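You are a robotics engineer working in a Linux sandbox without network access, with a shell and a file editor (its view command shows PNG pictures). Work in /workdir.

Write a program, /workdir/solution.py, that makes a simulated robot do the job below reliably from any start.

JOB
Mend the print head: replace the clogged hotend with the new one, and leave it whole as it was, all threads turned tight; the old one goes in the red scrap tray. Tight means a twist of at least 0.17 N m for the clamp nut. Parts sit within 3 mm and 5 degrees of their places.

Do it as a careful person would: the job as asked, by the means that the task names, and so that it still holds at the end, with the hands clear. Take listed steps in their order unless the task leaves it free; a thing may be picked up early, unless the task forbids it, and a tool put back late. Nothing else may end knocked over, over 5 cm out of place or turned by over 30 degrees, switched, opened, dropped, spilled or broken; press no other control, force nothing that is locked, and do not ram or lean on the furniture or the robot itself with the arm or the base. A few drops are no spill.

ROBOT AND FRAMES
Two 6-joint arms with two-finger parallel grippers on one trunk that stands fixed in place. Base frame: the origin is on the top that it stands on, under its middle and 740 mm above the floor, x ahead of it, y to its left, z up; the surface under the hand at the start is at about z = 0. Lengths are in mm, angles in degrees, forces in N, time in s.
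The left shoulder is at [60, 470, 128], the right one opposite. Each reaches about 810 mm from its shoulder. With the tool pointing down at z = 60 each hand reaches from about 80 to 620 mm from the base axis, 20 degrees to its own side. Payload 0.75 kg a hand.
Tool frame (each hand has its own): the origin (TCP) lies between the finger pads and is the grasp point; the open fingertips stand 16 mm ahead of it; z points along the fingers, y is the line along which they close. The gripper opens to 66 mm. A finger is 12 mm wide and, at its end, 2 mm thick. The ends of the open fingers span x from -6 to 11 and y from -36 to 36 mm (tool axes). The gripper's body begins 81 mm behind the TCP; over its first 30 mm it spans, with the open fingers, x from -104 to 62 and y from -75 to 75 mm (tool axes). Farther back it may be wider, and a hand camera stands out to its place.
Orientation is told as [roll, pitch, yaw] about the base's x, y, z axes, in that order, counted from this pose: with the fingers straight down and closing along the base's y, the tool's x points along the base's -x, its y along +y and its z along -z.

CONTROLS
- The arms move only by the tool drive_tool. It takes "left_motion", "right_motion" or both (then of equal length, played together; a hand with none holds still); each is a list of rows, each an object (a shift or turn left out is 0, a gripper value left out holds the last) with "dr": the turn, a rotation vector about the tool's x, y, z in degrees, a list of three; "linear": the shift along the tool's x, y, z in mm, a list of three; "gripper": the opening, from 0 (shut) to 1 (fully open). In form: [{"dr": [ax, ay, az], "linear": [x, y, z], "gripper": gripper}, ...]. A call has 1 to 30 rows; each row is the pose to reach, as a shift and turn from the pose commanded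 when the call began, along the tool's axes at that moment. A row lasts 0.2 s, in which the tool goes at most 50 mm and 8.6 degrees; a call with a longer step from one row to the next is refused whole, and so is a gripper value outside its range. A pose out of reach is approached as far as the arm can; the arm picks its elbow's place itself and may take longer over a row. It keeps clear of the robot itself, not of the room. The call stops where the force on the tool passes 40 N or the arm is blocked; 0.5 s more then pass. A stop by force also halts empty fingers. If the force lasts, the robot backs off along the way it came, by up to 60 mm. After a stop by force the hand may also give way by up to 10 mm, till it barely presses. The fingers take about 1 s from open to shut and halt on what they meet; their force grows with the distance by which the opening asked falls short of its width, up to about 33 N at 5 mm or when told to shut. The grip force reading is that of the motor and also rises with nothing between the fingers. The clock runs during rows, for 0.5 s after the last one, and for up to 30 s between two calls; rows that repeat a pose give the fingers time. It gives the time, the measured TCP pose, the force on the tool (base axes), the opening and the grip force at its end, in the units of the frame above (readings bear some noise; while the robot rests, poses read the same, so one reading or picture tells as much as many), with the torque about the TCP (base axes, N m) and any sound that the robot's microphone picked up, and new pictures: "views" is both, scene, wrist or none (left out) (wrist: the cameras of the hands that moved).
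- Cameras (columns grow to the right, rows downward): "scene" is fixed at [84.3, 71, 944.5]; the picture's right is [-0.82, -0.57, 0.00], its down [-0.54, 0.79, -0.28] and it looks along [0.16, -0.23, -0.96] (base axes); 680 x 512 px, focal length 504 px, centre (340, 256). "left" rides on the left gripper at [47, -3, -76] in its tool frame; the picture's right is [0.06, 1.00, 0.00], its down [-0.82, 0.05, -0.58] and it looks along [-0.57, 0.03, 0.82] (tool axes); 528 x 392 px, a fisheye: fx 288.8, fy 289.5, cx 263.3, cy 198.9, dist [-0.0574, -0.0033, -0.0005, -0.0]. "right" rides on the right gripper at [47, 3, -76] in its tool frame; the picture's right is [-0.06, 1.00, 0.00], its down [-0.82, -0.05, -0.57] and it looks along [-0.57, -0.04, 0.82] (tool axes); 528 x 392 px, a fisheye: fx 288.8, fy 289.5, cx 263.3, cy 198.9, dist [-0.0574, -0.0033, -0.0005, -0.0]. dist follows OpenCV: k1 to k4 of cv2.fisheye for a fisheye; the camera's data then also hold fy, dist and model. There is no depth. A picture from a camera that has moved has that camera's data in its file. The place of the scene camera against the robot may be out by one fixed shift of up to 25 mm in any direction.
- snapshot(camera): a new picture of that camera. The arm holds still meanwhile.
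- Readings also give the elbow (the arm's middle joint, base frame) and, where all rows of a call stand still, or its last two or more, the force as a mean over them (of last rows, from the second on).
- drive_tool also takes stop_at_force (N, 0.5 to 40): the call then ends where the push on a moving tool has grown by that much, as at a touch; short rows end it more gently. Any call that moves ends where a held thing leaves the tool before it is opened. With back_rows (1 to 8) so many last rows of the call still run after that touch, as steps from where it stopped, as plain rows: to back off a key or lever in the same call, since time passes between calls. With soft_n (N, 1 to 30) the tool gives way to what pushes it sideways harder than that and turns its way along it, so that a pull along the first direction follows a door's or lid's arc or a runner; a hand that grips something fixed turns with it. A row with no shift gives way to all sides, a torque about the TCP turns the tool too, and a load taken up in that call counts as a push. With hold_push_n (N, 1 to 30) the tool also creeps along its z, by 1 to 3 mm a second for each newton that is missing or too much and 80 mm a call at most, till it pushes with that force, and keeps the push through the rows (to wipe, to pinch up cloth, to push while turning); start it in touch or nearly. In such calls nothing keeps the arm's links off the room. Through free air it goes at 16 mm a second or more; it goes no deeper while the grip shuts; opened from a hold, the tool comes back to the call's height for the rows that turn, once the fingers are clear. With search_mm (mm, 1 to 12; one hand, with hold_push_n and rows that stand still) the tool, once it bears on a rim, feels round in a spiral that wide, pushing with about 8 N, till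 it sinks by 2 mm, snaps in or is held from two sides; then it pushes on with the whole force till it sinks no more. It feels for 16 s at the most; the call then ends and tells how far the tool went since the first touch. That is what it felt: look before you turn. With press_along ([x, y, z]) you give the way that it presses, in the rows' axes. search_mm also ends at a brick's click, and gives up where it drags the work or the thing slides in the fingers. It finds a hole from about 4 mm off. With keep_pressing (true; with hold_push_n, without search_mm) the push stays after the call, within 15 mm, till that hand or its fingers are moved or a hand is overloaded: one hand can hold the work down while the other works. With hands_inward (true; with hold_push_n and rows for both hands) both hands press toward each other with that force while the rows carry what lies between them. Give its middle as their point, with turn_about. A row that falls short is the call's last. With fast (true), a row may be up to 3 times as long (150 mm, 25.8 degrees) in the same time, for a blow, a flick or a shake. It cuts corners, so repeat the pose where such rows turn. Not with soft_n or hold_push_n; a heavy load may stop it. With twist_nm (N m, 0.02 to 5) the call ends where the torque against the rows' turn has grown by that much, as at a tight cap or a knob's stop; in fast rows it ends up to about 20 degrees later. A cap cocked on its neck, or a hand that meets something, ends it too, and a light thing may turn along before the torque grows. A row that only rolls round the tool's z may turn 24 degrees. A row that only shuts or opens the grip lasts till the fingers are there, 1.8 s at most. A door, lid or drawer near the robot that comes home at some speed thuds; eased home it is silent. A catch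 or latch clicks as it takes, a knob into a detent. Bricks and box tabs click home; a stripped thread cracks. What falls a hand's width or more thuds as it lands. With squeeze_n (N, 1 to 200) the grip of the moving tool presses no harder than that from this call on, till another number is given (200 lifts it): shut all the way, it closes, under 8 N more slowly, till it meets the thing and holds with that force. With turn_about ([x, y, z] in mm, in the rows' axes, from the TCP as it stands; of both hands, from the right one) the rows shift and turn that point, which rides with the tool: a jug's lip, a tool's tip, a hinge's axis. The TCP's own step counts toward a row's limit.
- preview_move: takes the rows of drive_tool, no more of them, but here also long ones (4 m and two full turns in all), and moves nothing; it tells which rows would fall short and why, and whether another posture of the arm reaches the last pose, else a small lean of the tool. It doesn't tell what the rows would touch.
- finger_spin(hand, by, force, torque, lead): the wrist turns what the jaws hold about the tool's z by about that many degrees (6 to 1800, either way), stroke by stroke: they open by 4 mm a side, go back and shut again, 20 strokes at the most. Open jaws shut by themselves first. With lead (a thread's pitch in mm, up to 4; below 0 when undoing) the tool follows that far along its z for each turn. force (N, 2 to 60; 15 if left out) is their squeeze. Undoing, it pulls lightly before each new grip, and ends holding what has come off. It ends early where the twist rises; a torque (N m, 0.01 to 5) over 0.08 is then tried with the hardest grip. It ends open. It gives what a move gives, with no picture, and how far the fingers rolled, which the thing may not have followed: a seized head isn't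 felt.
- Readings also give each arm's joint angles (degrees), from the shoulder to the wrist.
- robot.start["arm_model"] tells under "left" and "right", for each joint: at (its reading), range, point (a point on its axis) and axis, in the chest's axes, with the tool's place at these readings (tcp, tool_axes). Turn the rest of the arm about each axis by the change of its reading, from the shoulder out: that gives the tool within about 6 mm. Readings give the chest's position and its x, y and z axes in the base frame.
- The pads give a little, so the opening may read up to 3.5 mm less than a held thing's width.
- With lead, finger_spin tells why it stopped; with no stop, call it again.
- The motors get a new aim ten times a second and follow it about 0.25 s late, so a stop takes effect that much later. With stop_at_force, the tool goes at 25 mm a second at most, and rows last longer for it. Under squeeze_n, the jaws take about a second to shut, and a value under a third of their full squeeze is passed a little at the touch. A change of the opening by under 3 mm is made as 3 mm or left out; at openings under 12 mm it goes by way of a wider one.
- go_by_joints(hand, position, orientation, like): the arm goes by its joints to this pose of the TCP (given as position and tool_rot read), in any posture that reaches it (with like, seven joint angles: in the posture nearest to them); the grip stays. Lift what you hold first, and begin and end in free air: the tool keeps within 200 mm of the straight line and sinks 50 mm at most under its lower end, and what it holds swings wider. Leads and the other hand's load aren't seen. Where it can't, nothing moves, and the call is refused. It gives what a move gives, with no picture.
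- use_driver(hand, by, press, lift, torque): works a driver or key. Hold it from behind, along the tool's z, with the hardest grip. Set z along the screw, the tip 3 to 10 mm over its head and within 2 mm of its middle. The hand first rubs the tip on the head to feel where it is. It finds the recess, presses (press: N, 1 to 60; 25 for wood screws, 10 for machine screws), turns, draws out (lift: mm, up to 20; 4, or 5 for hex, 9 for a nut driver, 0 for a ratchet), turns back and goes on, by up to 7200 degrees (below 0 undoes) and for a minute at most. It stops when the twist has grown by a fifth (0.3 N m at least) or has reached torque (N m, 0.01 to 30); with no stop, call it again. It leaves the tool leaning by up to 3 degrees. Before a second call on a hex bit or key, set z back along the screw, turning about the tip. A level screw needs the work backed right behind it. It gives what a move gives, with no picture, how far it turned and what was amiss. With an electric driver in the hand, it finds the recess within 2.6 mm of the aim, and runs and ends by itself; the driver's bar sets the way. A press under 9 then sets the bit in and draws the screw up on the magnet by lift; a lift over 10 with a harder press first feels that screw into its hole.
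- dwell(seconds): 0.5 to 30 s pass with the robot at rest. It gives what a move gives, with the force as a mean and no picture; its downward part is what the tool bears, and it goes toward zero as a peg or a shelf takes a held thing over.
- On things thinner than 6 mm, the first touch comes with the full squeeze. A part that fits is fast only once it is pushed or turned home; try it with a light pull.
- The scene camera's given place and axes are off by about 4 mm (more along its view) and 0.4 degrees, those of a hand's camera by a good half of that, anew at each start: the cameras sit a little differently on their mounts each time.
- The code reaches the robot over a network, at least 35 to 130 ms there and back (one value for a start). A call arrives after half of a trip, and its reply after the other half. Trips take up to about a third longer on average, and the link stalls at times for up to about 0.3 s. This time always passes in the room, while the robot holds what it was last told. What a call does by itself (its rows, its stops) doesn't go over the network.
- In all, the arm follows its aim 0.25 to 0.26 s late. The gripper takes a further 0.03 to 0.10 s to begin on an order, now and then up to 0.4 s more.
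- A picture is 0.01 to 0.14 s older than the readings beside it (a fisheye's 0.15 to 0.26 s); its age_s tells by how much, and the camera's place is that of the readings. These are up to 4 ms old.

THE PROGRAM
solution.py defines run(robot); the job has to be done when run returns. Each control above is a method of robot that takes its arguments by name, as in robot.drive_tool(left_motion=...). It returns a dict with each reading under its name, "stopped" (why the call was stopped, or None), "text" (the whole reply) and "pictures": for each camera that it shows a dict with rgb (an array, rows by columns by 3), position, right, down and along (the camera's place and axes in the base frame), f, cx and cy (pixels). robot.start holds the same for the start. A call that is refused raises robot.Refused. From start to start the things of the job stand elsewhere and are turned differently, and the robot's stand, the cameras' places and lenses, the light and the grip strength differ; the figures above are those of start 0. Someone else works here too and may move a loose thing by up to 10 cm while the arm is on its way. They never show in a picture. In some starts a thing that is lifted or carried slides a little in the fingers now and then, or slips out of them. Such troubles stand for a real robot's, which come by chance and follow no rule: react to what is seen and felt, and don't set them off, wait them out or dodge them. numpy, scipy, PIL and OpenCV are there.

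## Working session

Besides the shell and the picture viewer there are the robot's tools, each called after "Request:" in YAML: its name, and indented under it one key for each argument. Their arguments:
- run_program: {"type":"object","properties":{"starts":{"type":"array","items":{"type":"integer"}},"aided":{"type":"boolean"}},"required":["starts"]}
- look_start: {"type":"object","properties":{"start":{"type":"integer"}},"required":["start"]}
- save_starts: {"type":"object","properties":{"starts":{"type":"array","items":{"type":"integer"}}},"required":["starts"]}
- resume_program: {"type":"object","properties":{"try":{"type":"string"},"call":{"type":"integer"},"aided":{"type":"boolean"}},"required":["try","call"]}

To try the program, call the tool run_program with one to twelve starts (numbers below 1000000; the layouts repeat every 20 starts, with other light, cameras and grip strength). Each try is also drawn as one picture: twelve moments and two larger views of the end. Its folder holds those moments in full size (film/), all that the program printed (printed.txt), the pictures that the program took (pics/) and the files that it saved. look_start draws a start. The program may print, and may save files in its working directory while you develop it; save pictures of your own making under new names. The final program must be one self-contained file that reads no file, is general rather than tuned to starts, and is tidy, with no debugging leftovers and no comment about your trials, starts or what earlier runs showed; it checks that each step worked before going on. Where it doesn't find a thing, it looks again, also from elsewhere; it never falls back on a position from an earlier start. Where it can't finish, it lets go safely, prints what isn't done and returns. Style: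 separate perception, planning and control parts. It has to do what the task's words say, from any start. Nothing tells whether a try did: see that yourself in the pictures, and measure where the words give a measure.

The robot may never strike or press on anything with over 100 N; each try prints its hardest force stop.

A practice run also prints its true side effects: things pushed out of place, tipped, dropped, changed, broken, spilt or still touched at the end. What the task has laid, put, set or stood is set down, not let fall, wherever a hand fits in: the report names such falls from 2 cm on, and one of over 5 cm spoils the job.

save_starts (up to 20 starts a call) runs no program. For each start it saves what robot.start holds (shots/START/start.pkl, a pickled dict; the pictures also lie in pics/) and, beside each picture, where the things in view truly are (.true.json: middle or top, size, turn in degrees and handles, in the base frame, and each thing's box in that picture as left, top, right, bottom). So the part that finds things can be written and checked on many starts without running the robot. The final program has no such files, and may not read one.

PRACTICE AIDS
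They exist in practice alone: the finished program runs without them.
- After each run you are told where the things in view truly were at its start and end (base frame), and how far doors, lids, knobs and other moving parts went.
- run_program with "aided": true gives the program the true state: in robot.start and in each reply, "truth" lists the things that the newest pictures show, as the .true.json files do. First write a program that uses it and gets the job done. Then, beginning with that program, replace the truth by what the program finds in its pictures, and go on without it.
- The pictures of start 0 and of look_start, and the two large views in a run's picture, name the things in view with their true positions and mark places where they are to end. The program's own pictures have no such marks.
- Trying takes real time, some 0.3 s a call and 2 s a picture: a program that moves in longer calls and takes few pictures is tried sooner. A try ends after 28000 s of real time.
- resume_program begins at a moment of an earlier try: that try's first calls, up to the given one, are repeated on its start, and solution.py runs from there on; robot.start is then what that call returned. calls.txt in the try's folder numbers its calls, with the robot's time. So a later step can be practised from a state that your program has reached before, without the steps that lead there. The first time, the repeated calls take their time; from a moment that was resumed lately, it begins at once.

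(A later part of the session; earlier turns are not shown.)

```bash
cd /workdir && python3 -c "
import pickle,json
for i in range(20):
    s=pickle.load(open(f'shots/{i}/start.pkl','rb'))
    t=json.load(open(f'shots/{i}/pics/000_scene.true.json'))
    print(i, s['left_position'], s['right_position'], s['pictures']['scene']['position'], s['pictures']['scene']['along'])
    for o in (t if isinstance(t,list) else t['things']):
        print('   ',{k:v for k,v in o.items() if k!='box'})
"
```

```text
0 [285.5, 42.3, 267.1] [284.4, -210.1, 318.4] [ 84.3  71.  944.5] [ 0.1569 -0.2286 -0.9608]
    {'name': 'new hotend', 'centre': [177.0, 72.0, 11.0], 'size': [22.0, 64.0, 22.0], 'yaw': -19.0, 'tilt': 112, 'foot_top_z': [-3.0, 25.0]}
    {'name': 'hotend clamp', 'centre': [290.0, -55.0, 38.0], 'size': [50.0, 14.0, 14.0], 'yaw': -90.0, 'tilt': 0, 'foot_top_z': [31.0, 45.0]}
    {'name': 'clamp nut', 'centre': [290.0, -73.0, 52.0], 'size': [24.0, 23.0, 14.0], 'yaw': -90.0, 'tilt': 0, 'foot_top_z': [45.0, 59.0]}
    {'name': 'fan shroud', 'centre': [259.0, -55.0, 37.0], 'size': [56.0, 32.0, 43.0], 'yaw': -90.0, 'tilt': 0, 'foot_top_z': [15.0, 58.0]}
    {'name': 'clogged hotend', 'centre': [265.0, -55.0, 31.0], 'size': [22.0, 64.0, 22.0], 'yaw': -90.0, 'tilt': 0, 'foot_top_z': [20.0, 42.0]}
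    {'name': 'red scrap tray', 'top': [280.0, -245.0, 13.0], 'size': [124.0, 104.0], 'yaw': -90.0}
    {'name': 'print head carriage', 'centre': [297.0, -55.0, 30.0], 'size': [68.0, 119.0, 43.0], 'yaw': -90.0, 'tilt': 0, 'foot_top_z': [9.0, 52.0]}
    {'name': 'repair kit board', 'centre': [320.0, -55.0, 8.0], 'size': [600.0, 220.0, 16.0], 'yaw': -90.0, 'tilt': 0, 'foot_top_z': [0.0, 17.0]}
    {'name': 'red scrap tray', 'centre': [280.0, -245.0, 20.0], 'size': [130.0, 110.0, 22.0], 'yaw': -90.0, 'tilt': 0, 'foot_top_z': [9.0, 31.0]}
    {'name': 'print head leaflet', 'centre': [564.0, -241.0, 133.0], 'size': [420.0, 193.0, 265.0], 'yaw': -95.0, 'tilt': 0, 'foot_top_z': [0.0, 265.0]}
1 [341.5, 87.0, 258.3] [312.1, -278.8, 340.3] [ -54.3 -458.9 1247.8] [ 0.2631  0.3016 -0.9164]
    {'name': 'new hotend', 'centre': [126.0, -4.0, 11.0], 'size': [22.0, 64.0, 22.0], 'yaw': 25.0, 'tilt': 22, 'foot_top_z': [-3.0, 25.0]}
    {'name': 'hotend clamp', 'centre': [290.0, -55.0, 38.0], 'size': [50.0, 14.0, 14.0], 'yaw': -90.0, 'tilt': 0, 'foot_top_z': [31.0, 45.0]}
    {'name': 'clamp nut', 'centre': [290.0, -73.0, 52.0], 'size': [24.0, 23.0, 14.0], 'yaw': -90.0, 'tilt': 0, 'foot_top_z': [45.0, 59.0]}
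    {'name': 'fan shroud', 'centre': [259.0, -55.0, 37.0], 'size': [56.0, 32.0, 43.0], 'yaw': -90.0, 'tilt': 0, 'foot_top_z': [15.0, 58.0]}
    {'name': 'clogged hotend', 'centre': [265.0, -55.0, 31.0], 'size': [22.0, 64.0, 22.0], 'yaw': -90.0, 'tilt': 0, 'foot_top_z': [20.0, 42.0]}
    {'name': 'red scrap tray', 'top': [280.0, -245.0, 13.0], 'size': [124.0, 104.0], 'yaw': -90.0}
    {'name': 'print head carriage', 'centre': [297.0, -55.0, 30.0], 'size': [68.0, 119.0, 43.0], 'yaw': -90.0, 'tilt': 0, 'foot_top_z': [9.0, 52.0]}
    {'name': 'repair kit board', 'centre': [320.0, -55.0, 8.0], 'size': [600.0, 220.0, 16.0], 'yaw': -90.0, 'tilt': 0, 'foot_top_z': [0.0, 17.0]}
    {'name': 'red scrap tray', 'centre': [280.0, -245.0, 20.0], 'size': [130.0, 110.0, 22.0], 'yaw': -90.0, 'tilt': 0, 'foot_top_z': [9.0, 31.0]}
    {'name': 'print head leaflet', 'centre': [582.0, -219.0, 133.0], 'size': [420.0, 193.0, 265.0], 'yaw': -91.0, 'tilt': 0, 'foot_top_z': [0.0, 265.0]}
    {'name': 'yellow towel', 'centre': [375.0, 439.0, 25.0], 'corners': [[405.0, 539.0, 8.0], [277.0, 471.0, 1.0], [349.0, 318.0, 3.0], [468.0, 418.0, 5.0]], 'top_z': 84.0, 'own_corners': [[405.0, 539.0, 8.0], [305.0, 458.0, 1.0], [349.0, 318.0, 3.0], [424.0, 486.0, 15.0]], 'lies_open': 0.2}
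2 [351.2, 35.2, 223.2] [339.7, -293.7, 283.9] [ 143.2 -403.9  933.2] [ 0.1721  0.3066 -0.9361]
    {'name': 'new hotend', 'centre': [266.0, 31.0, 20.0], 'size': [22.0, 64.0, 22.0], 'yaw': 84.0, 'tilt': 91, 'foot_top_z': [9.0, 31.0]}
    {'name': 'hotend clamp', 'centre': [290.0, -55.0, 38.0], 'size': [50.0, 14.0, 14.0], 'yaw': -90.0, 'tilt': 0, 'foot_top_z': [31.0, 45.0]}
    {'name': 'clamp nut', 'centre': [290.0, -73.0, 52.0], 'size': [24.0, 23.0, 14.0], 'yaw': -90.0, 'tilt': 0, 'foot_top_z': [45.0, 59.0]}
    {'name': 'fan shroud', 'centre': [259.0, -55.0, 37.0], 'size': [56.0, 32.0, 43.0], 'yaw': -90.0, 'tilt': 0, 'foot_top_z': [15.0, 58.0]}
    {'name': 'clogged hotend', 'centre': [265.0, -55.0, 31.0], 'size': [22.0, 64.0, 22.0], 'yaw': -90.0, 'tilt': 0, 'foot_top_z': [20.0, 42.0]}
    {'name': 'red scrap tray', 'top': [280.0, -245.0, 13.0], 'size': [124.0, 104.0], 'yaw': -90.0}
    {'name': 'print head carriage', 'centre': [297.0, -55.0, 30.0], 'size': [68.0, 119.0, 43.0], 'yaw': -90.0, 'tilt': 0, 'foot_top_z': [9.0, 52.0]}
    {'name': 'repair kit board', 'centre': [320.0, -55.0, 8.0], 'size': [600.0, 220.0, 16.0], 'yaw': -90.0, 'tilt': 0, 'foot_top_z': [0.0, 17.0]}
    {'name': 'red scrap tray', 'centre': [280.0, -245.0, 20.0], 'size': [130.0, 110.0, 22.0], 'yaw': -90.0, 'tilt': 0, 'foot_top_z': [9.0, 31.0]}
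    {'name': 'print head leaflet', 'centre': [594.0, -223.0, 133.0], 'size': [420.0, 193.0, 265.0], 'yaw': -83.0, 'tilt': 0, 'foot_top_z': [0.0, 265.0]}
3 [396.5, 469.5, 280.5] [341.4, -400.9, 285.7] [ -61.7   37.9 1117.8] [ 0.2719 -0.0047 -0.9623]
    {'name': 'new hotend', 'centre': [147.0, -16.0, 14.0], 'size': [22.0, 64.0, 22.0], 'yaw': 95.0, 'tilt': 12, 'foot_top_z': [-3.0, 32.0]}
    {'name': 'hotend clamp', 'centre': [240.0, -105.0, 38.0], 'size': [50.0, 14.0, 14.0], 'yaw': -90.0, 'tilt': 0, 'foot_top_z': [31.0, 45.0]}
    {'name': 'clamp nut', 'centre': [240.0, -123.0, 52.0], 'size': [24.0, 23.0, 14.0], 'yaw': -90.0, 'tilt': 0, 'foot_top_z': [45.0, 59.0]}
    {'name': 'fan shroud', 'centre': [209.0, -105.0, 37.0], 'size': [56.0, 32.0, 43.0], 'yaw': -90.0, 'tilt': 0, 'foot_top_z': [15.0, 58.0]}
    {'name': 'clogged hotend', 'centre': [215.0, -105.0, 31.0], 'size': [22.0, 64.0, 22.0], 'yaw': -90.0, 'tilt': 0, 'foot_top_z': [20.0, 42.0]}
    {'name': 'red scrap tray', 'top': [230.0, -295.0, 13.0], 'size': [124.0, 104.0], 'yaw': -90.0}
    {'name': 'yellow towel', 'centre': [325.0, 389.0, 25.0], 'corners': [[355.0, 489.0, 8.0], [227.0, 421.0, 1.0], [299.0, 268.0, 3.0], [418.0, 368.0, 5.0]], 'top_z': 84.0, 'own_corners': [[355.0, 489.0, 8.0], [255.0, 408.0, 1.0], [299.0, 268.0, 3.0], [374.0, 436.0, 15.0]], 'lies_open': 0.2}
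    {'name': 'red scrap tray', 'centre': [230.0, -295.0, 20.0], 'size': [130.0, 110.0, 22.0], 'yaw': -90.0, 'tilt': 0, 'foot_top_z': [9.0, 31.0]}
    {'name': 'print head leaflet', 'centre': [551.0, -250.0, 133.0], 'size': [420.0, 193.0, 265.0], 'yaw': -90.0, 'tilt': 0, 'foot_top_z': [0.0, 265.0]}
    {'name': 'print head carriage', 'centre': [247.0, -105.0, 30.0], 'size': [68.0, 119.0, 43.0], 'yaw': -90.0, 'tilt': 0, 'foot_top_z': [9.0, 52.0]}
    {'name': 'repair kit board', 'centre': [270.0, -105.0, 8.0], 'size': [600.0, 220.0, 16.0], 'yaw': -90.0, 'tilt': 0, 'foot_top_z': [0.0, 17.0]}
4 [288.5, 3.0, 223.0] [309.4, -322.3, 338.7] [ -97.  -230.1  931.8] [ 0.3253  0.1266 -0.9371]
    {'name': 'new hotend', 'centre': [194.0, 54.0, 20.0], 'size': [22.0, 64.0, 22.0], 'yaw': -68.0, 'tilt': 14, 'foot_top_z': [7.0, 33.0]}
    {'name': 'hotend clamp', 'centre': [240.0, -105.0, 38.0], 'size': [50.0, 14.0, 14.0], 'yaw': -90.0, 'tilt': 0, 'foot_top_z': [31.0, 45.0]}
    {'name': 'clamp nut', 'centre': [240.0, -123.0, 52.0], 'size': [24.0, 23.0, 14.0], 'yaw': -90.0, 'tilt': 0, 'foot_top_z': [45.0, 59.0]}
    {'name': 'fan shroud', 'centre': [209.0, -105.0, 37.0], 'size': [56.0, 32.0, 43.0], 'yaw': -90.0, 'tilt': 0, 'foot_top_z': [15.0, 58.0]}
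    {'name': 'clogged hotend', 'centre': [215.0, -105.0, 31.0], 'size': [22.0, 64.0, 22.0], 'yaw': -90.0, 'tilt': 0, 'foot_top_z': [20.0, 42.0]}
    {'name': 'red scrap tray', 'top': [230.0, -295.0, 13.0], 'size': [124.0, 104.0], 'yaw': -90.0}
    {'name': 'print head carriage', 'centre': [247.0, -105.0, 30.0], 'size': [68.0, 119.0, 43.0], 'yaw': -90.0, 'tilt': 0, 'foot_top_z': [9.0, 52.0]}
    {'name': 'repair kit board', 'centre': [270.0, -105.0, 8.0], 'size': [600.0, 220.0, 16.0], 'yaw': -90.0, 'tilt': 0, 'foot_top_z': [0.0, 17.0]}
    {'name': 'red scrap tray', 'centre': [230.0, -295.0, 20.0], 'size': [130.0, 110.0, 22.0], 'yaw': -90.0, 'tilt': 0, 'foot_top_z': [9.0, 31.0]}
    {'name': 'print head leaflet', 'centre': [528.0, -240.0, 133.0], 'size': [420.0, 193.0, 265.0], 'yaw': -87.0, 'tilt': 0, 'foot_top_z': [0.0, 265.0]}
    {'name': 'yellow towel', 'centre': [325.0, 389.0, 25.0], 'corners': [[355.0, 489.0, 8.0], [227.0, 421.0, 1.0], [299.0, 268.0, 3.0], [418.0, 368.0, 5.0]], 'top_z': 84.0, 'own_corners': [[355.0, 489.0, 8.0], [255.0, 408.0, 1.0], [299.0, 268.0, 3.0], [374.0, 436.0, 15.0]], 'lies_open': 0.2}
5 [350.5, 36.2, 223.4] [283.6, -209.9, 290.8] [ -91.5 -137.7  917.7] [ 0.353  -0.0021 -0.9356]
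    {'name': 'new hotend', 'centre': [195.0, 39.0, 20.0], 'size': [22.0, 64.0, 22.0], 'yaw': -135.0, 'tilt': 80, 'foot_top_z': [7.0, 33.0]}
    {'name': 'hotend clamp', 'centre': [240.0, -55.0, 38.0], 'size': [50.0, 14.0, 14.0], 'yaw': -90.0, 'tilt': 0, 'foot_top_z': [31.0, 45.0]}
    {'name': 'clamp nut', 'centre': [240.0, -73.0, 52.0], 'size': [24.0, 23.0, 14.0], 'yaw': -90.0, 'tilt': 0, 'foot_top_z': [45.0, 59.0]}
    {'name': 'fan shroud', 'centre': [209.0, -55.0, 37.0], 'size': [56.0, 32.0, 43.0], 'yaw': -90.0, 'tilt': 0, 'foot_top_z': [15.0, 58.0]}
    {'name': 'clogged hotend', 'centre': [215.0, -55.0, 31.0], 'size': [22.0, 64.0, 22.0], 'yaw': -90.0, 'tilt': 0, 'foot_top_z': [20.0, 42.0]}
    {'name': 'red scrap tray', 'top': [230.0, -245.0, 13.0], 'size': [124.0, 104.0], 'yaw': -90.0}
    {'name': 'print head carriage', 'centre': [247.0, -55.0, 30.0], 'size': [68.0, 119.0, 43.0], 'yaw': -90.0, 'tilt': 0, 'foot_top_z': [9.0, 52.0]}
    {'name': 'repair kit board', 'centre': [270.0, -55.0, 8.0], 'size': [600.0, 220.0, 16.0], 'yaw': -90.0, 'tilt': 0, 'foot_top_z': [0.0, 17.0]}
    {'name': 'red scrap tray', 'centre': [230.0, -245.0, 20.0], 'size': [130.0, 110.0, 22.0], 'yaw': -90.0, 'tilt': 0, 'foot_top_z': [9.0, 31.0]}
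    {'name': 'print head leaflet', 'centre': [517.0, -216.0, 133.0], 'size': [420.0, 193.0, 265.0], 'yaw': -85.0, 'tilt': 0, 'foot_top_z': [0.0, 265.0]}
    {'name': 'yellow towel', 'centre': [325.0, 439.0, 25.0], 'corners': [[355.0, 539.0, 8.0], [227.0, 471.0, 1.0], [299.0, 318.0, 3.0], [418.0, 418.0, 5.0]], 'top_z': 84.0, 'own_corners': [[355.0, 539.0, 8.0], [255.0, 458.0, 1.0], [299.0, 318.0, 3.0], [374.0, 486.0, 15.0]], 'lies_open': 0.2}
6 [288.4, 0.7, 223.1] [409.8, -357.6, 224.7] [ -35.  -215.2  936. ] [ 0.2244  0.0587 -0.9727]
    {'name': 'new hotend', 'centre': [130.0, 21.0, 20.0], 'size': [22.0, 64.0, 22.0], 'yaw': -100.0, 'tilt': 6, 'foot_top_z': [8.0, 32.0]}
    {'name': 'hotend clamp', 'centre': [190.0, -55.0, 38.0], 'size': [50.0, 14.0, 14.0], 'yaw': -90.0, 'tilt': 0, 'foot_top_z': [31.0, 45.0]}
    {'name': 'clamp nut', 'centre': [190.0, -73.0, 52.0], 'size': [24.0, 23.0, 14.0], 'yaw': -90.0, 'tilt': 0, 'foot_top_z': [45.0, 59.0]}
    {'name': 'fan shroud', 'centre': [159.0, -55.0, 37.0], 'size': [56.0, 32.0, 43.0], 'yaw': -90.0, 'tilt': 0, 'foot_top_z': [15.0, 58.0]}
    {'name': 'clogged hotend', 'centre': [165.0, -55.0, 31.0], 'size': [22.0, 64.0, 22.0], 'yaw': -90.0, 'tilt': 0, 'foot_top_z': [20.0, 42.0]}
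    {'name': 'red scrap tray', 'top': [180.0, -245.0, 13.0], 'size': [124.0, 104.0], 'yaw': -90.0}
    {'name': 'print head carriage', 'centre': [197.0, -55.0, 30.0], 'size': [68.0, 119.0, 43.0], 'yaw': -90.0, 'tilt': 0, 'foot_top_z': [9.0, 52.0]}
    {'name': 'repair kit board', 'centre': [220.0, -55.0, 8.0], 'size': [600.0, 220.0, 16.0], 'yaw': -90.0, 'tilt': 0, 'foot_top_z': [0.0, 17.0]}
    {'name': 'print head leaflet', 'centre': [480.0, -173.0, 133.0], 'size': [420.0, 193.0, 265.0], 'yaw': -81.0, 'tilt': 0, 'foot_top_z': [0.0, 265.0]}
    {'name': 'red scrap tray', 'centre': [180.0, -245.0, 20.0], 'size': [130.0, 110.0, 22.0], 'yaw': -90.0, 'tilt': 0, 'foot_top_z': [9.0, 31.0]}
7 [394.8, 470.9, 203.4] [279.9, -311.1, 328.6] [ -28.6  104.  1093.4] [ 0.3022 -0.0785 -0.95  ]
    {'name': 'new hotend', 'centre': [224.0, -18.0, 20.0], 'size': [22.0, 64.0, 22.0], 'yaw': -56.0, 'tilt': 13, 'foot_top_z': [7.0, 33.0]}
    {'name': 'hotend clamp', 'centre': [240.0, -105.0, 38.0], 'size': [50.0, 14.0, 14.0], 'yaw': -90.0, 'tilt': 0, 'foot_top_z': [31.0, 45.0]}
    {'name': 'clamp nut', 'centre': [240.0, -123.0, 52.0], 'size': [24.0, 23.0, 14.0], 'yaw': -90.0, 'tilt': 0, 'foot_top_z': [45.0, 59.0]}
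    {'name': 'fan shroud', 'centre': [209.0, -105.0, 37.0], 'size': [56.0, 32.0, 43.0], 'yaw': -90.0, 'tilt': 0, 'foot_top_z': [15.0, 58.0]}
    {'name': 'clogged hotend', 'centre': [215.0, -105.0, 31.0], 'size': [22.0, 64.0, 22.0], 'yaw': -90.0, 'tilt': 0, 'foot_top_z': [20.0, 42.0]}
    {'name': 'red scrap tray', 'top': [230.0, -295.0, 13.0], 'size': [124.0, 104.0], 'yaw': -90.0}
    {'name': 'yellow towel', 'centre': [325.0, 389.0, 25.0], 'corners': [[355.0, 489.0, 8.0], [227.0, 421.0, 1.0], [299.0, 268.0, 3.0], [418.0, 368.0, 5.0]], 'top_z': 84.0, 'own_corners': [[355.0, 489.0, 8.0], [255.0, 408.0, 1.0], [299.0, 268.0, 3.0], [374.0, 436.0, 15.0]], 'lies_open': 0.2}
    {'name': 'red scrap tray', 'centre': [230.0, -295.0, 20.0], 'size': [130.0, 110.0, 22.0], 'yaw': -90.0, 'tilt': 0, 'foot_top_z': [9.0, 31.0]}
    {'name': 'print head leaflet', 'centre': [544.0, -219.0, 133.0], 'size': [420.0, 193.0, 265.0], 'yaw': -87.0, 'tilt': 0, 'foot_top_z': [0.0, 265.0]}
    {'name': 'print head carriage', 'centre': [247.0, -105.0, 30.0], 'size': [68.0, 119.0, 43.0], 'yaw': -90.0, 'tilt': 0, 'foot_top_z': [9.0, 52.0]}
    {'name': 'repair kit board', 'centre': [270.0, -105.0, 8.0], 'size': [600.0, 220.0, 16.0], 'yaw': -90.0, 'tilt': 0, 'foot_top_z': [0.0, 17.0]}
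8 [350.2, 40.8, 223.6] [347.1, -231.2, 224.8] [ 44.6 -97.5 973.7] [ 0.2421  0.0594 -0.9684]
    {'name': 'new hotend', 'centre': [255.0, 169.0, 21.0], 'size': [22.0, 64.0, 22.0], 'yaw': 157.0, 'tilt': 7, 'foot_top_z': [6.0, 36.0]}
    {'name': 'hotend clamp', 'centre': [290.0, -55.0, 38.0], 'size': [50.0, 14.0, 14.0], 'yaw': -90.0, 'tilt': 0, 'foot_top_z': [31.0, 45.0]}
    {'name': 'clamp nut', 'centre': [290.0, -73.0, 52.0], 'size': [24.0, 23.0, 14.0], 'yaw': -90.0, 'tilt': 0, 'foot_top_z': [45.0, 59.0]}
    {'name': 'fan shroud', 'centre': [259.0, -55.0, 37.0], 'size': [56.0, 32.0, 43.0], 'yaw': -90.0, 'tilt': 0, 'foot_top_z': [15.0, 58.0]}
    {'name': 'clogged hotend', 'centre': [265.0, -55.0, 31.0], 'size': [22.0, 64.0, 22.0], 'yaw': -90.0, 'tilt': 0, 'foot_top_z': [20.0, 42.0]}
    {'name': 'red scrap tray', 'top': [280.0, -245.0, 13.0], 'size': [124.0, 104.0], 'yaw': -90.0}
    {'name': 'red scrap tray', 'centre': [280.0, -245.0, 20.0], 'size': [130.0, 110.0, 22.0], 'yaw': -90.0, 'tilt': 0, 'foot_top_z': [9.0, 31.0]}
    {'name': 'print head carriage', 'centre': [298.0, -55.0, 30.0], 'size': [68.0, 119.0, 43.0], 'yaw': -90.0, 'tilt': 0, 'foot_top_z': [9.0, 52.0]}
    {'name': 'repair kit board', 'centre': [320.0, -55.0, 8.0], 'size': [600.0, 220.0, 16.0], 'yaw': -90.0, 'tilt': 0, 'foot_top_z': [0.0, 17.0]}
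    {'name': 'print head leaflet', 'centre': [580.0, -238.0, 133.0], 'size': [420.0, 193.0, 265.0], 'yaw': -101.0, 'tilt': 0, 'foot_top_z': [0.0, 265.0]}
    {'name': 'yellow towel', 'centre': [375.0, 439.0, 25.0], 'corners': [[405.0, 539.0, 8.0], [277.0, 471.0, 1.0], [349.0, 318.0, 3.0], [468.0, 418.0, 5.0]], 'top_z': 84.0, 'own_corners': [[405.0, 539.0, 8.0], [305.0, 458.0, 1.0], [349.0, 318.0, 3.0], [424.0, 486.0, 15.0]], 'lies_open': 0.2}
< truncated lines 106-133 >
...tre': [290.0, -73.0, 52.0], 'size': [24.0, 23.0, 14.0], 'yaw': -90.0, 'tilt': 0, 'foot_top_z': [45.0, 59.0]}
    {'name': 'fan shroud', 'centre': [259.0, -55.0, 37.0], 'size': [56.0, 32.0, 43.0], 'yaw': -90.0, 'tilt': 0, 'foot_top_z': [15.0, 58.0]}
    {'name': 'clogged hotend', 'centre': [265.0, -55.0, 31.0], 'size': [22.0, 64.0, 22.0], 'yaw': -90.0, 'tilt': 0, 'foot_top_z': [20.0, 42.0]}
    {'name': 'red scrap tray', 'top': [280.0, -245.0, 13.0], 'size': [124.0, 104.0], 'yaw': -90.0}
    {'name': 'print head carriage', 'centre': [297.0, -55.0, 30.0], 'size': [68.0, 119.0, 43.0], 'yaw': -90.0, 'tilt': 0, 'foot_top_z': [9.0, 52.0]}
    {'name': 'repair kit board', 'centre': [320.0, -55.0, 8.0], 'size': [600.0, 220.0, 16.0], 'yaw': -90.0, 'tilt': 0, 'foot_top_z': [0.0, 17.0]}
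    {'name': 'red scrap tray', 'centre': [280.0, -245.0, 20.0], 'size': [130.0, 110.0, 22.0], 'yaw': -90.0, 'tilt': 0, 'foot_top_z': [9.0, 31.0]}
    {'name': 'print head leaflet', 'centre': [557.0, -259.0, 133.0], 'size': [420.0, 193.0, 265.0], 'yaw': -87.0, 'tilt': 0, 'foot_top_z': [0.0, 265.0]}
    {'name': 'yellow towel', 'centre': [375.0, 439.0, 25.0], 'corners': [[405.0, 539.0, 8.0], [277.0, 471.0, 1.0], [349.0, 318.0, 3.0], [468.0, 418.0, 5.0]], 'top_z': 84.0, 'own_corners': [[405.0, 539.0, 8.0], [305.0, 458.0, 1.0], [349.0, 318.0, 3.0], [424.0, 486.0, 15.0]], 'lies_open': 0.2}
12 [338.5, 98.4, 223.6] [335.3, -249.5, 262.2] [-149.7 -319.9 1266. ] [ 0.3221  0.1636 -0.9325]
    {'name': 'new hotend', 'centre': [198.0, 102.0, 11.0], 'size': [22.0, 64.0, 22.0], 'yaw': -1.0, 'tilt': 109, 'foot_top_z': [-3.0, 25.0]}
    {'name': 'hotend clamp', 'centre': [290.0, -55.0, 38.0], 'size': [50.0, 14.0, 14.0], 'yaw': -90.0, 'tilt': 0, 'foot_top_z': [31.0, 45.0]}
    {'name': 'clamp nut', 'centre': [290.0, -73.0, 52.0], 'size': [24.0, 23.0, 14.0], 'yaw': -90.0, 'tilt': 0, 'foot_top_z': [45.0, 59.0]}
    {'name': 'fan shroud', 'centre': [259.0, -55.0, 37.0], 'size': [56.0, 32.0, 43.0], 'yaw': -90.0, 'tilt': 0, 'foot_top_z': [15.0, 58.0]}
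    {'name': 'clogged hotend', 'centre': [265.0, -55.0, 31.0], 'size': [22.0, 64.0, 22.0], 'yaw': -90.0, 'tilt': 0, 'foot_top_z': [20.0, 42.0]}
    {'name': 'red scrap tray', 'top': [280.0, -245.0, 13.0], 'size': [124.0, 104.0], 'yaw': -90.0}
    {'name': 'red scrap tray', 'centre': [280.0, -245.0, 20.0], 'size': [130.0, 110.0, 22.0], 'yaw': -90.0, 'tilt': 0, 'foot_top_z': [9.0, 31.0]}
    {'name': 'print head carriage', 'centre': [297.0, -55.0, 30.0], 'size': [68.0, 119.0, 43.0], 'yaw': -90.0, 'tilt': 0, 'foot_top_z': [9.0, 52.0]}
    {'name': 'repair kit board', 'centre': [320.0, -55.0, 8.0], 'size': [600.0, 220.0, 16.0], 'yaw': -90.0, 'tilt': 0, 'foot_top_z': [0.0, 17.0]}
    {'name': 'print head leaflet', 'centre': [550.0, -257.0, 133.0], 'size': [420.0, 193.0, 265.0], 'yaw': -90.0, 'tilt': 0, 'foot_top_z': [0.0, 265.0]}
    {'name': 'yellow towel', 'centre': [375.0, 439.0, 25.0], 'corners': [[405.0, 539.0, 8.0], [277.0, 471.0, 1.0], [349.0, 318.0, 3.0], [468.0, 418.0, 5.0]], 'top_z': 84.0, 'own_corners': [[405.0, 539.0, 8.0], [305.0, 458.0, 1.0], [349.0, 318.0, 3.0], [424.0, 486.0, 15.0]], 'lies_open': 0.2}
13 [287.7, 8.8, 222.9] [317.3, -272.0, 299.2] [  -7.3 -283.1  966.5] [ 0.1803  0.1539 -0.9715]
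    {'name': 'new hotend', 'centre': [122.0, 123.0, 20.0], 'size': [22.0, 64.0, 22.0], 'yaw': 84.0, 'tilt': 9, 'foot_top_z': [7.0, 33.0]}
    {'name': 'hotend clamp', 'centre': [190.0, -55.0, 38.0], 'size': [50.0, 14.0, 14.0], 'yaw': -90.0, 'tilt': 0, 'foot_top_z': [31.0, 45.0]}
    {'name': 'clamp nut', 'centre': [190.0, -73.0, 52.0], 'size': [24.0, 23.0, 14.0], 'yaw': -90.0, 'tilt': 0, 'foot_top_z': [45.0, 59.0]}
    {'name': 'fan shroud', 'centre': [159.0, -55.0, 37.0], 'size': [56.0, 32.0, 43.0], 'yaw': -90.0, 'tilt': 0, 'foot_top_z': [15.0, 58.0]}
    {'name': 'clogged hotend', 'centre': [165.0, -55.0, 31.0], 'size': [22.0, 64.0, 22.0], 'yaw': -90.0, 'tilt': 0, 'foot_top_z': [20.0, 42.0]}
    {'name': 'red scrap tray', 'top': [180.0, -245.0, 13.0], 'size': [124.0, 104.0], 'yaw': -90.0}
    {'name': 'print head carriage', 'centre': [197.0, -55.0, 30.0], 'size': [68.0, 119.0, 43.0], 'yaw': -90.0, 'tilt': 0, 'foot_top_z': [9.0, 52.0]}
    {'name': 'repair kit board', 'centre': [220.0, -55.0, 8.0], 'size': [600.0, 220.0, 16.0], 'yaw': -90.0, 'tilt': 0, 'foot_top_z': [0.0, 17.0]}
    {'name': 'print head leaflet', 'centre': [474.0, -186.0, 133.0], 'size': [420.0, 193.0, 265.0], 'yaw': -85.0, 'tilt': 0, 'foot_top_z': [0.0, 265.0]}
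    {'name': 'red scrap tray', 'centre': [180.0, -245.0, 20.0], 'size': [130.0, 110.0, 22.0], 'yaw': -90.0, 'tilt': 0, 'foot_top_z': [9.0, 31.0]}
14 [288.3, 5.4, 223.2] [369.8, -410.2, 248.1] [ -31.3 -328.7  924.8] [ 0.239   0.2338 -0.9425]
    {'name': 'new hotend', 'centre': [217.0, 94.0, 24.0], 'size': [22.0, 64.0, 22.0], 'yaw': -85.0, 'tilt': 6, 'foot_top_z': [11.0, 37.0]}
    {'name': 'hotend clamp', 'centre': [240.0, -105.0, 38.0], 'size': [50.0, 14.0, 14.0], 'yaw': -90.0, 'tilt': 0, 'foot_top_z': [31.0, 45.0]}
    {'name': 'clamp nut', 'centre': [240.0, -123.0, 52.0], 'size': [24.0, 23.0, 14.0], 'yaw': -90.0, 'tilt': 0, 'foot_top_z': [45.0, 59.0]}
    {'name': 'fan shroud', 'centre': [209.0, -105.0, 37.0], 'size': [56.0, 32.0, 43.0], 'yaw': -90.0, 'tilt': 0, 'foot_top_z': [15.0, 58.0]}
    {'name': 'clogged hotend', 'centre': [215.0, -105.0, 31.0], 'size': [22.0, 64.0, 22.0], 'yaw': -90.0, 'tilt': 0, 'foot_top_z': [20.0, 42.0]}
    {'name': 'red scrap tray', 'top': [230.0, -295.0, 13.0], 'size': [124.0, 104.0], 'yaw': -90.0}
    {'name': 'print head carriage', 'centre': [247.0, -105.0, 30.0], 'size': [68.0, 119.0, 43.0], 'yaw': -90.0, 'tilt': 0, 'foot_top_z': [9.0, 52.0]}
    {'name': 'repair kit board', 'centre': [270.0, -105.0, 8.0], 'size': [600.0, 220.0, 16.0], 'yaw': -90.0, 'tilt': 0, 'foot_top_z': [0.0, 17.0]}
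    {'name': 'red scrap tray', 'centre': [230.0, -295.0, 20.0], 'size': [130.0, 110.0, 22.0], 'yaw': -90.0, 'tilt': 0, 'foot_top_z': [9.0, 31.0]}
    {'name': 'print head leaflet', 'centre': [546.0, -222.0, 133.0], 'size': [420.0, 193.0, 265.0], 'yaw': -86.0, 'tilt': 0, 'foot_top_z': [0.0, 265.0]}
    {'name': 'yellow towel', 'centre': [325.0, 389.0, 25.0], 'corners': [[355.0, 489.0, 8.0], [227.0, 421.0, 1.0], [299.0, 268.0, 3.0], [418.0, 368.0, 5.0]], 'top_z': 84.0, 'own_corners': [[355.0, 489.0, 8.0], [255.0, 408.0, 1.0], [299.0, 268.0, 3.0], [374.0, 436.0, 15.0]], 'lies_open': 0.2}
15 [396.1, 471.0, 260.1] [300.3, -290.7, 265.9] [ -90.5  275.4 1046.5] [ 0.3939 -0.2577 -0.8823]
    {'name': 'new hotend', 'centre': [241.0, 90.0, 22.0], 'size': [22.0, 64.0, 22.0], 'yaw': 40.0, 'tilt': 9, 'foot_top_z': [6.0, 38.0]}
    {'name': 'hotend clamp', 'centre': [240.0, -105.0, 38.0], 'size': [50.0, 14.0, 14.0], 'yaw': -90.0, 'tilt': 0, 'foot_top_z': [31.0, 45.0]}
    {'name': 'clamp nut', 'centre': [240.0, -123.0, 52.0], 'size': [24.0, 23.0, 14.0], 'yaw': -90.0, 'tilt': 0, 'foot_top_z': [45.0, 59.0]}
    {'name': 'fan shroud', 'centre': [209.0, -105.0, 37.0], 'size': [56.0, 32.0, 43.0], 'yaw': -90.0, 'tilt': 0, 'foot_top_z': [15.0, 58.0]}
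    {'name': 'clogged hotend', 'centre': [215.0, -105.0, 31.0], 'size': [22.0, 64.0, 22.0], 'yaw': -90.0, 'tilt': 0, 'foot_top_z': [20.0, 42.0]}
    {'name': 'red scrap tray', 'top': [230.0, -295.0, 13.0], 'size': [124.0, 104.0], 'yaw': -90.0}
    {'name': 'yellow towel', 'centre': [325.0, 389.0, 25.0], 'corners': [[355.0, 489.0, 8.0], [227.0, 421.0, 1.0], [299.0, 268.0, 3.0], [418.0, 368.0, 5.0]], 'top_z': 84.0, 'own_corners': [[355.0, 489.0, 8.0], [255.0, 408.0, 1.0], [299.0, 268.0, 3.0], [374.0, 436.0, 15.0]], 'lies_open': 0.2}
    {'name': 'red scrap tray', 'centre': [230.0, -295.0, 20.0], 'size': [130.0, 110.0, 22.0], 'yaw': -90.0, 'tilt': 0, 'foot_top_z': [9.0, 31.0]}
    {'name': 'print head leaflet', 'centre': [537.0, -227.0, 133.0], 'size': [420.0, 193.0, 265.0], 'yaw': -90.0, 'tilt': 0, 'foot_top_z': [0.0, 265.0]}
    {'name': 'print head carriage', 'centre': [247.0, -105.0, 30.0], 'size': [68.0, 119.0, 43.0], 'yaw': -90.0, 'tilt': 0, 'foot_top_z': [9.0, 52.0]}
    {'name': 'repair kit board', 'centre': [270.0, -105.0, 8.0], 'size': [600.0, 220.0, 16.0], 'yaw': -90.0, 'tilt': 0, 'foot_top_z': [0.0, 17.0]}
16 [287.0, 24.9, 223.7] [276.2, -219.9, 315.2] [ -83.  -283.9  962.7] [ 0.2788  0.1114 -0.9539]
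    {'name': 'new hotend', 'centre': [137.0, 99.0, 20.0], 'size': [22.0, 64.0, 22.0], 'yaw': 155.0, 'tilt': 9, 'foot_top_z': [7.0, 32.0]}
    {'name': 'hotend clamp', 'centre': [190.0, -55.0, 38.0], 'size': [50.0, 14.0, 14.0], 'yaw': -90.0, 'tilt': 0, 'foot_top_z': [31.0, 45.0]}
    {'name': 'clamp nut', 'centre': [190.0, -73.0, 52.0], 'size': [24.0, 23.0, 14.0], 'yaw': -90.0, 'tilt': 0, 'foot_top_z': [45.0, 59.0]}
    {'name': 'fan shroud', 'centre': [159.0, -55.0, 37.0], 'size': [56.0, 32.0, 43.0], 'yaw': -90.0, 'tilt': 0, 'foot_top_z': [15.0, 58.0]}
    {'name': 'clogged hotend', 'centre': [165.0, -55.0, 31.0], 'size': [22.0, 64.0, 22.0], 'yaw': -90.0, 'tilt': 0, 'foot_top_z': [20.0, 42.0]}
    {'name': 'red scrap tray', 'top': [180.0, -245.0, 13.0], 'size': [124.0, 104.0], 'yaw': -90.0}
    {'name': 'print head carriage', 'centre': [197.0, -55.0, 30.0], 'size': [68.0, 119.0, 43.0], 'yaw': -90.0, 'tilt': 0, 'foot_top_z': [9.0, 52.0]}
    {'name': 'repair kit board', 'centre': [220.0, -55.0, 8.0], 'size': [600.0, 220.0, 16.0], 'yaw': -90.0, 'tilt': 0, 'foot_top_z': [0.0, 17.0]}
    {'name': 'print head leaflet', 'centre': [455.0, -247.0, 133.0], 'size': [420.0, 193.0, 265.0], 'yaw': -87.0, 'tilt': 0, 'foot_top_z': [0.0, 265.0]}
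    {'name': 'red scrap tray', 'centre': [180.0, -245.0, 20.0], 'size': [130.0, 110.0, 22.0], 'yaw': -90.0, 'tilt': 0, 'foot_top_z': [9.0, 31.0]}
17 [341.0, 87.6, 223.7] [360.8, -293.0, 225.0] [ -22.6 -504.5  794.1] [ 0.3702  0.5478 -0.7503]
    {'name': 'new hotend', 'centre': [263.0, 171.0, 20.0], 'size': [22.0, 64.0, 22.0], 'yaw': 92.0, 'tilt': 9, 'foot_top_z': [7.0, 32.0]}
    {'name': 'hotend clamp', 'centre': [290.0, -55.0, 38.0], 'size': [50.0, 14.0, 14.0], 'yaw': -90.0, 'tilt': 0, 'foot_top_z': [31.0, 45.0]}
    {'name': 'clamp nut', 'centre': [290.0, -73.0, 52.0], 'size': [24.0, 23.0, 14.0], 'yaw': -90.0, 'tilt': 0, 'foot_top_z': [45.0, 59.0]}
    {'name': 'fan shroud', 'centre': [259.0, -55.0, 37.0], 'size': [56.0, 32.0, 43.0], 'yaw': -90.0, 'tilt': 0, 'foot_top_z': [15.0, 58.0]}
    {'name': 'clogged hotend', 'centre': [265.0, -55.0, 31.0], 'size': [22.0, 64.0, 22.0], 'yaw': -90.0, 'tilt': 0, 'foot_top_z': [20.0, 42.0]}
    {'name': 'red scrap tray', 'top': [280.0, -245.0, 13.0], 'size': [124.0, 104.0], 'yaw': -90.0}
    {'name': 'red scrap tray', 'centre': [280.0, -245.0, 20.0], 'size': [130.0, 110.0, 22.0], 'yaw': -90.0, 'tilt': 0, 'foot_top_z': [9.0, 31.0]}
    {'name': 'print head carriage', 'centre': [298.0, -55.0, 30.0], 'size': [68.0, 119.0, 43.0], 'yaw': -90.0, 'tilt': 0, 'foot_top_z': [9.0, 52.0]}
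    {'name': 'repair kit board', 'centre': [320.0, -55.0, 8.0], 'size': [600.0, 220.0, 16.0], 'yaw': -90.0, 'tilt': 0, 'foot_top_z': [0.0, 17.0]}
    {'name': 'print head leaflet', 'centre': [610.0, -182.0, 133.0], 'size': [420.0, 193.0, 265.0], 'yaw': -95.0, 'tilt': 0, 'foot_top_z': [0.0, 265.0]}
    {'name': 'yellow towel', 'centre': [375.0, 439.0, 25.0], 'corners': [[405.0, 539.0, 8.0], [277.0, 471.0, 1.0], [349.0, 318.0, 3.0], [468.0, 418.0, 5.0]], 'top_z': 84.0, 'own_corners': [[405.0, 539.0, 8.0], [305.0, 458.0, 1.0], [349.0, 318.0, 3.0], [424.0, 486.0, 15.0]], 'lies_open': 0.2}
18 [345.9, 65.4, 223.7] [373.4, -268.1, 224.7] [ -65.3 -188.2 1283.3] [ 0.279   0.0865 -0.9564]
    {'name': 'new hotend', 'centre': [156.0, 67.0, 11.0], 'size': [22.0, 64.0, 22.0], 'yaw': 1.0, 'tilt': 159, 'foot_top_z': [-3.0, 25.0]}
    {'name': 'hotend clamp', 'centre': [290.0, -55.0, 38.0], 'size': [50.0, 14.0, 14.0], 'yaw': -90.0, 'tilt': 0, 'foot_top_z': [31.0, 45.0]}
    {'name': 'clamp nut', 'centre': [290.0, -73.0, 52.0], 'size': [24.0, 23.0, 14.0], 'yaw': -90.0, 'tilt': 0, 'foot_top_z': [45.0, 59.0]}
    {'name': 'fan shroud', 'centre': [259.0, -55.0, 37.0], 'size': [56.0, 32.0, 43.0], 'yaw': -90.0, 'tilt': 0, 'foot_top_z': [15.0, 58.0]}
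    {'name': 'clogged hotend', 'centre': [265.0, -55.0, 31.0], 'size': [22.0, 64.0, 22.0], 'yaw': -90.0, 'tilt': 0, 'foot_top_z': [20.0, 42.0]}
    {'name': 'red scrap tray', 'top': [280.0, -245.0, 13.0], 'size': [124.0, 104.0], 'yaw': -90.0}
    {'name': 'red scrap tray', 'centre': [280.0, -245.0, 20.0], 'size': [130.0, 110.0, 22.0], 'yaw': -90.0, 'tilt': 0, 'foot_top_z': [9.0, 31.0]}
    {'name': 'print head carriage', 'centre': [297.0, -55.0, 30.0], 'size': [68.0, 119.0, 43.0], 'yaw': -90.0, 'tilt': 0, 'foot_top_z': [9.0, 52.0]}
    {'name': 'repair kit board', 'centre': [320.0, -55.0, 8.0], 'size': [600.0, 220.0, 16.0], 'yaw': -90.0, 'tilt': 0, 'foot_top_z': [0.0, 17.0]}
    {'name': 'print head leaflet', 'centre': [590.0, -204.0, 133.0], 'size': [420.0, 193.0, 265.0], 'yaw': -97.0, 'tilt': 0, 'foot_top_z': [0.0, 265.0]}
    {'name': 'yellow towel', 'centre': [375.0, 439.0, 25.0], 'corners': [[405.0, 539.0, 8.0], [277.0, 471.0, 1.0], [349.0, 318.0, 3.0], [468.0, 418.0, 5.0]], 'top_z': 84.0, 'own_corners': [[405.0, 539.0, 8.0], [305.0, 458.0, 1.0], [349.0, 318.0, 3.0], [424.0, 486.0, 15.0]], 'lies_open': 0.2}
19 [396.2, 469.5, 277.6] [329.0, -482.7, 282.9] [-177.7  -63.2 1443.7] [ 0.2977  0.0231 -0.9544]
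    {'name': 'new hotend', 'centre': [85.0, 30.0, 11.0], 'size': [22.0, 64.0, 22.0], 'yaw': 6.0, 'tilt': 12, 'foot_top_z': [-2.0, 24.0]}
    {'name': 'hotend clamp', 'centre': [240.0, -105.0, 38.0], 'size': [50.0, 14.0, 14.0], 'yaw': -90.0, 'tilt': 0, 'foot_top_z': [31.0, 45.0]}
    {'name': 'clamp nut', 'centre': [240.0, -123.0, 52.0], 'size': [24.0, 23.0, 14.0], 'yaw': -90.0, 'tilt': 0, 'foot_top_z': [45.0, 59.0]}
    {'name': 'fan shroud', 'centre': [209.0, -105.0, 37.0], 'size': [56.0, 32.0, 43.0], 'yaw': -90.0, 'tilt': 0, 'foot_top_z': [15.0, 58.0]}
    {'name': 'clogged hotend', 'centre': [215.0, -105.0, 31.0], 'size': [22.0, 64.0, 22.0], 'yaw': -90.0, 'tilt': 0, 'foot_top_z': [20.0, 42.0]}
    {'name': 'red scrap tray', 'top': [230.0, -295.0, 13.0], 'size': [124.0, 104.0], 'yaw': -90.0}
    {'name': 'yellow towel', 'centre': [325.0, 389.0, 25.0], 'corners': [[355.0, 489.0, 8.0], [227.0, 421.0, 1.0], [299.0, 268.0, 3.0], [418.0, 368.0, 5.0]], 'top_z': 84.0, 'own_corners': [[355.0, 489.0, 8.0], [255.0, 408.0, 1.0], [299.0, 268.0, 3.0], [374.0, 436.0, 15.0]], 'lies_open': 0.2}
    {'name': 'red scrap tray', 'centre': [230.0, -295.0, 20.0], 'size': [130.0, 110.0, 22.0], 'yaw': -90.0, 'tilt': 0, 'foot_top_z': [9.0, 31.0]}
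    {'name': 'print head leaflet', 'centre': [549.0, -210.0, 133.0], 'size': [420.0, 193.0, 265.0], 'yaw': -85.0, 'tilt': 0, 'foot_top_z': [0.0, 265.0]}
```

```bash
cd /workdir && mkdir -p dev view && python3 -c "
import cv2,numpy as np,json
for i in range(20):
    t=json.load(open(f'shots/{i}/pics/000_scene.true.json'))
    d={o['name']:o for o in t['things']}
    n=d.get('new hotend')
    print(i, d['hotend clamp']['centre'], n and (n['centre'],n['yaw'],n['tilt'],n['foot_top_z']))
ims=[cv2.resize(cv2.imread(f'shots/{i}/pics/000_scene.png'),None,fx=.7,fy=.7,interpolation=cv2.INTER_AREA) for i in range(12)]
cv2.imwrite('view/m.png',np.vstack([np.hstack(ims[i*4:i*4+4]) for i in range(3)]))
"
```

```text
0 [290.0, -55.0, 38.0] ([177.0, 72.0, 11.0], -19.0, 112, [-3.0, 25.0])
1 [290.0, -55.0, 38.0] ([126.0, -4.0, 11.0], 25.0, 22, [-3.0, 25.0])
2 [290.0, -55.0, 38.0] ([266.0, 31.0, 20.0], 84.0, 91, [9.0, 31.0])
3 [240.0, -105.0, 38.0] ([147.0, -16.0, 14.0], 95.0, 12, [-3.0, 32.0])
4 [240.0, -105.0, 38.0] ([194.0, 54.0, 20.0], -68.0, 14, [7.0, 33.0])
5 [240.0, -55.0, 38.0] ([195.0, 39.0, 20.0], -135.0, 80, [7.0, 33.0])
6 [190.0, -55.0, 38.0] ([130.0, 21.0, 20.0], -100.0, 6, [8.0, 32.0])
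7 [240.0, -105.0, 38.0] ([224.0, -18.0, 20.0], -56.0, 13, [7.0, 33.0])
8 [290.0, -55.0, 38.0] ([255.0, 169.0, 21.0], 157.0, 7, [6.0, 36.0])
9 [240.0, -5.0, 38.0] ([189.0, 210.0, 20.0], -33.0, 5, [8.0, 32.0])
10 [290.0, -55.0, 38.0] ([258.0, 122.0, 20.0], 66.0, 5, [8.0, 32.0])
11 [290.0, -55.0, 38.0] ([192.0, 22.0, 13.0], 45.0, 14, [-5.0, 31.0])
12 [290.0, -55.0, 38.0] ([198.0, 102.0, 11.0], -1.0, 109, [-3.0, 25.0])
13 [190.0, -55.0, 38.0] ([122.0, 123.0, 20.0], 84.0, 9, [7.0, 33.0])
14 [240.0, -105.0, 38.0] ([217.0, 94.0, 24.0], -85.0, 6, [11.0, 37.0])
15 [240.0, -105.0, 38.0] ([241.0, 90.0, 22.0], 40.0, 9, [6.0, 38.0])
16 [190.0, -55.0, 38.0] ([137.0, 99.0, 20.0], 155.0, 9, [7.0, 32.0])
17 [290.0, -55.0, 38.0] ([263.0, 171.0, 20.0], 92.0, 9, [7.0, 32.0])
18 [290.0, -55.0, 38.0] ([156.0, 67.0, 11.0], 1.0, 159, [-3.0, 25.0])
19 [240.0, -105.0, 38.0] ([85.0, 30.0, 11.0], 6.0, 12, [-2.0, 24.0])
```

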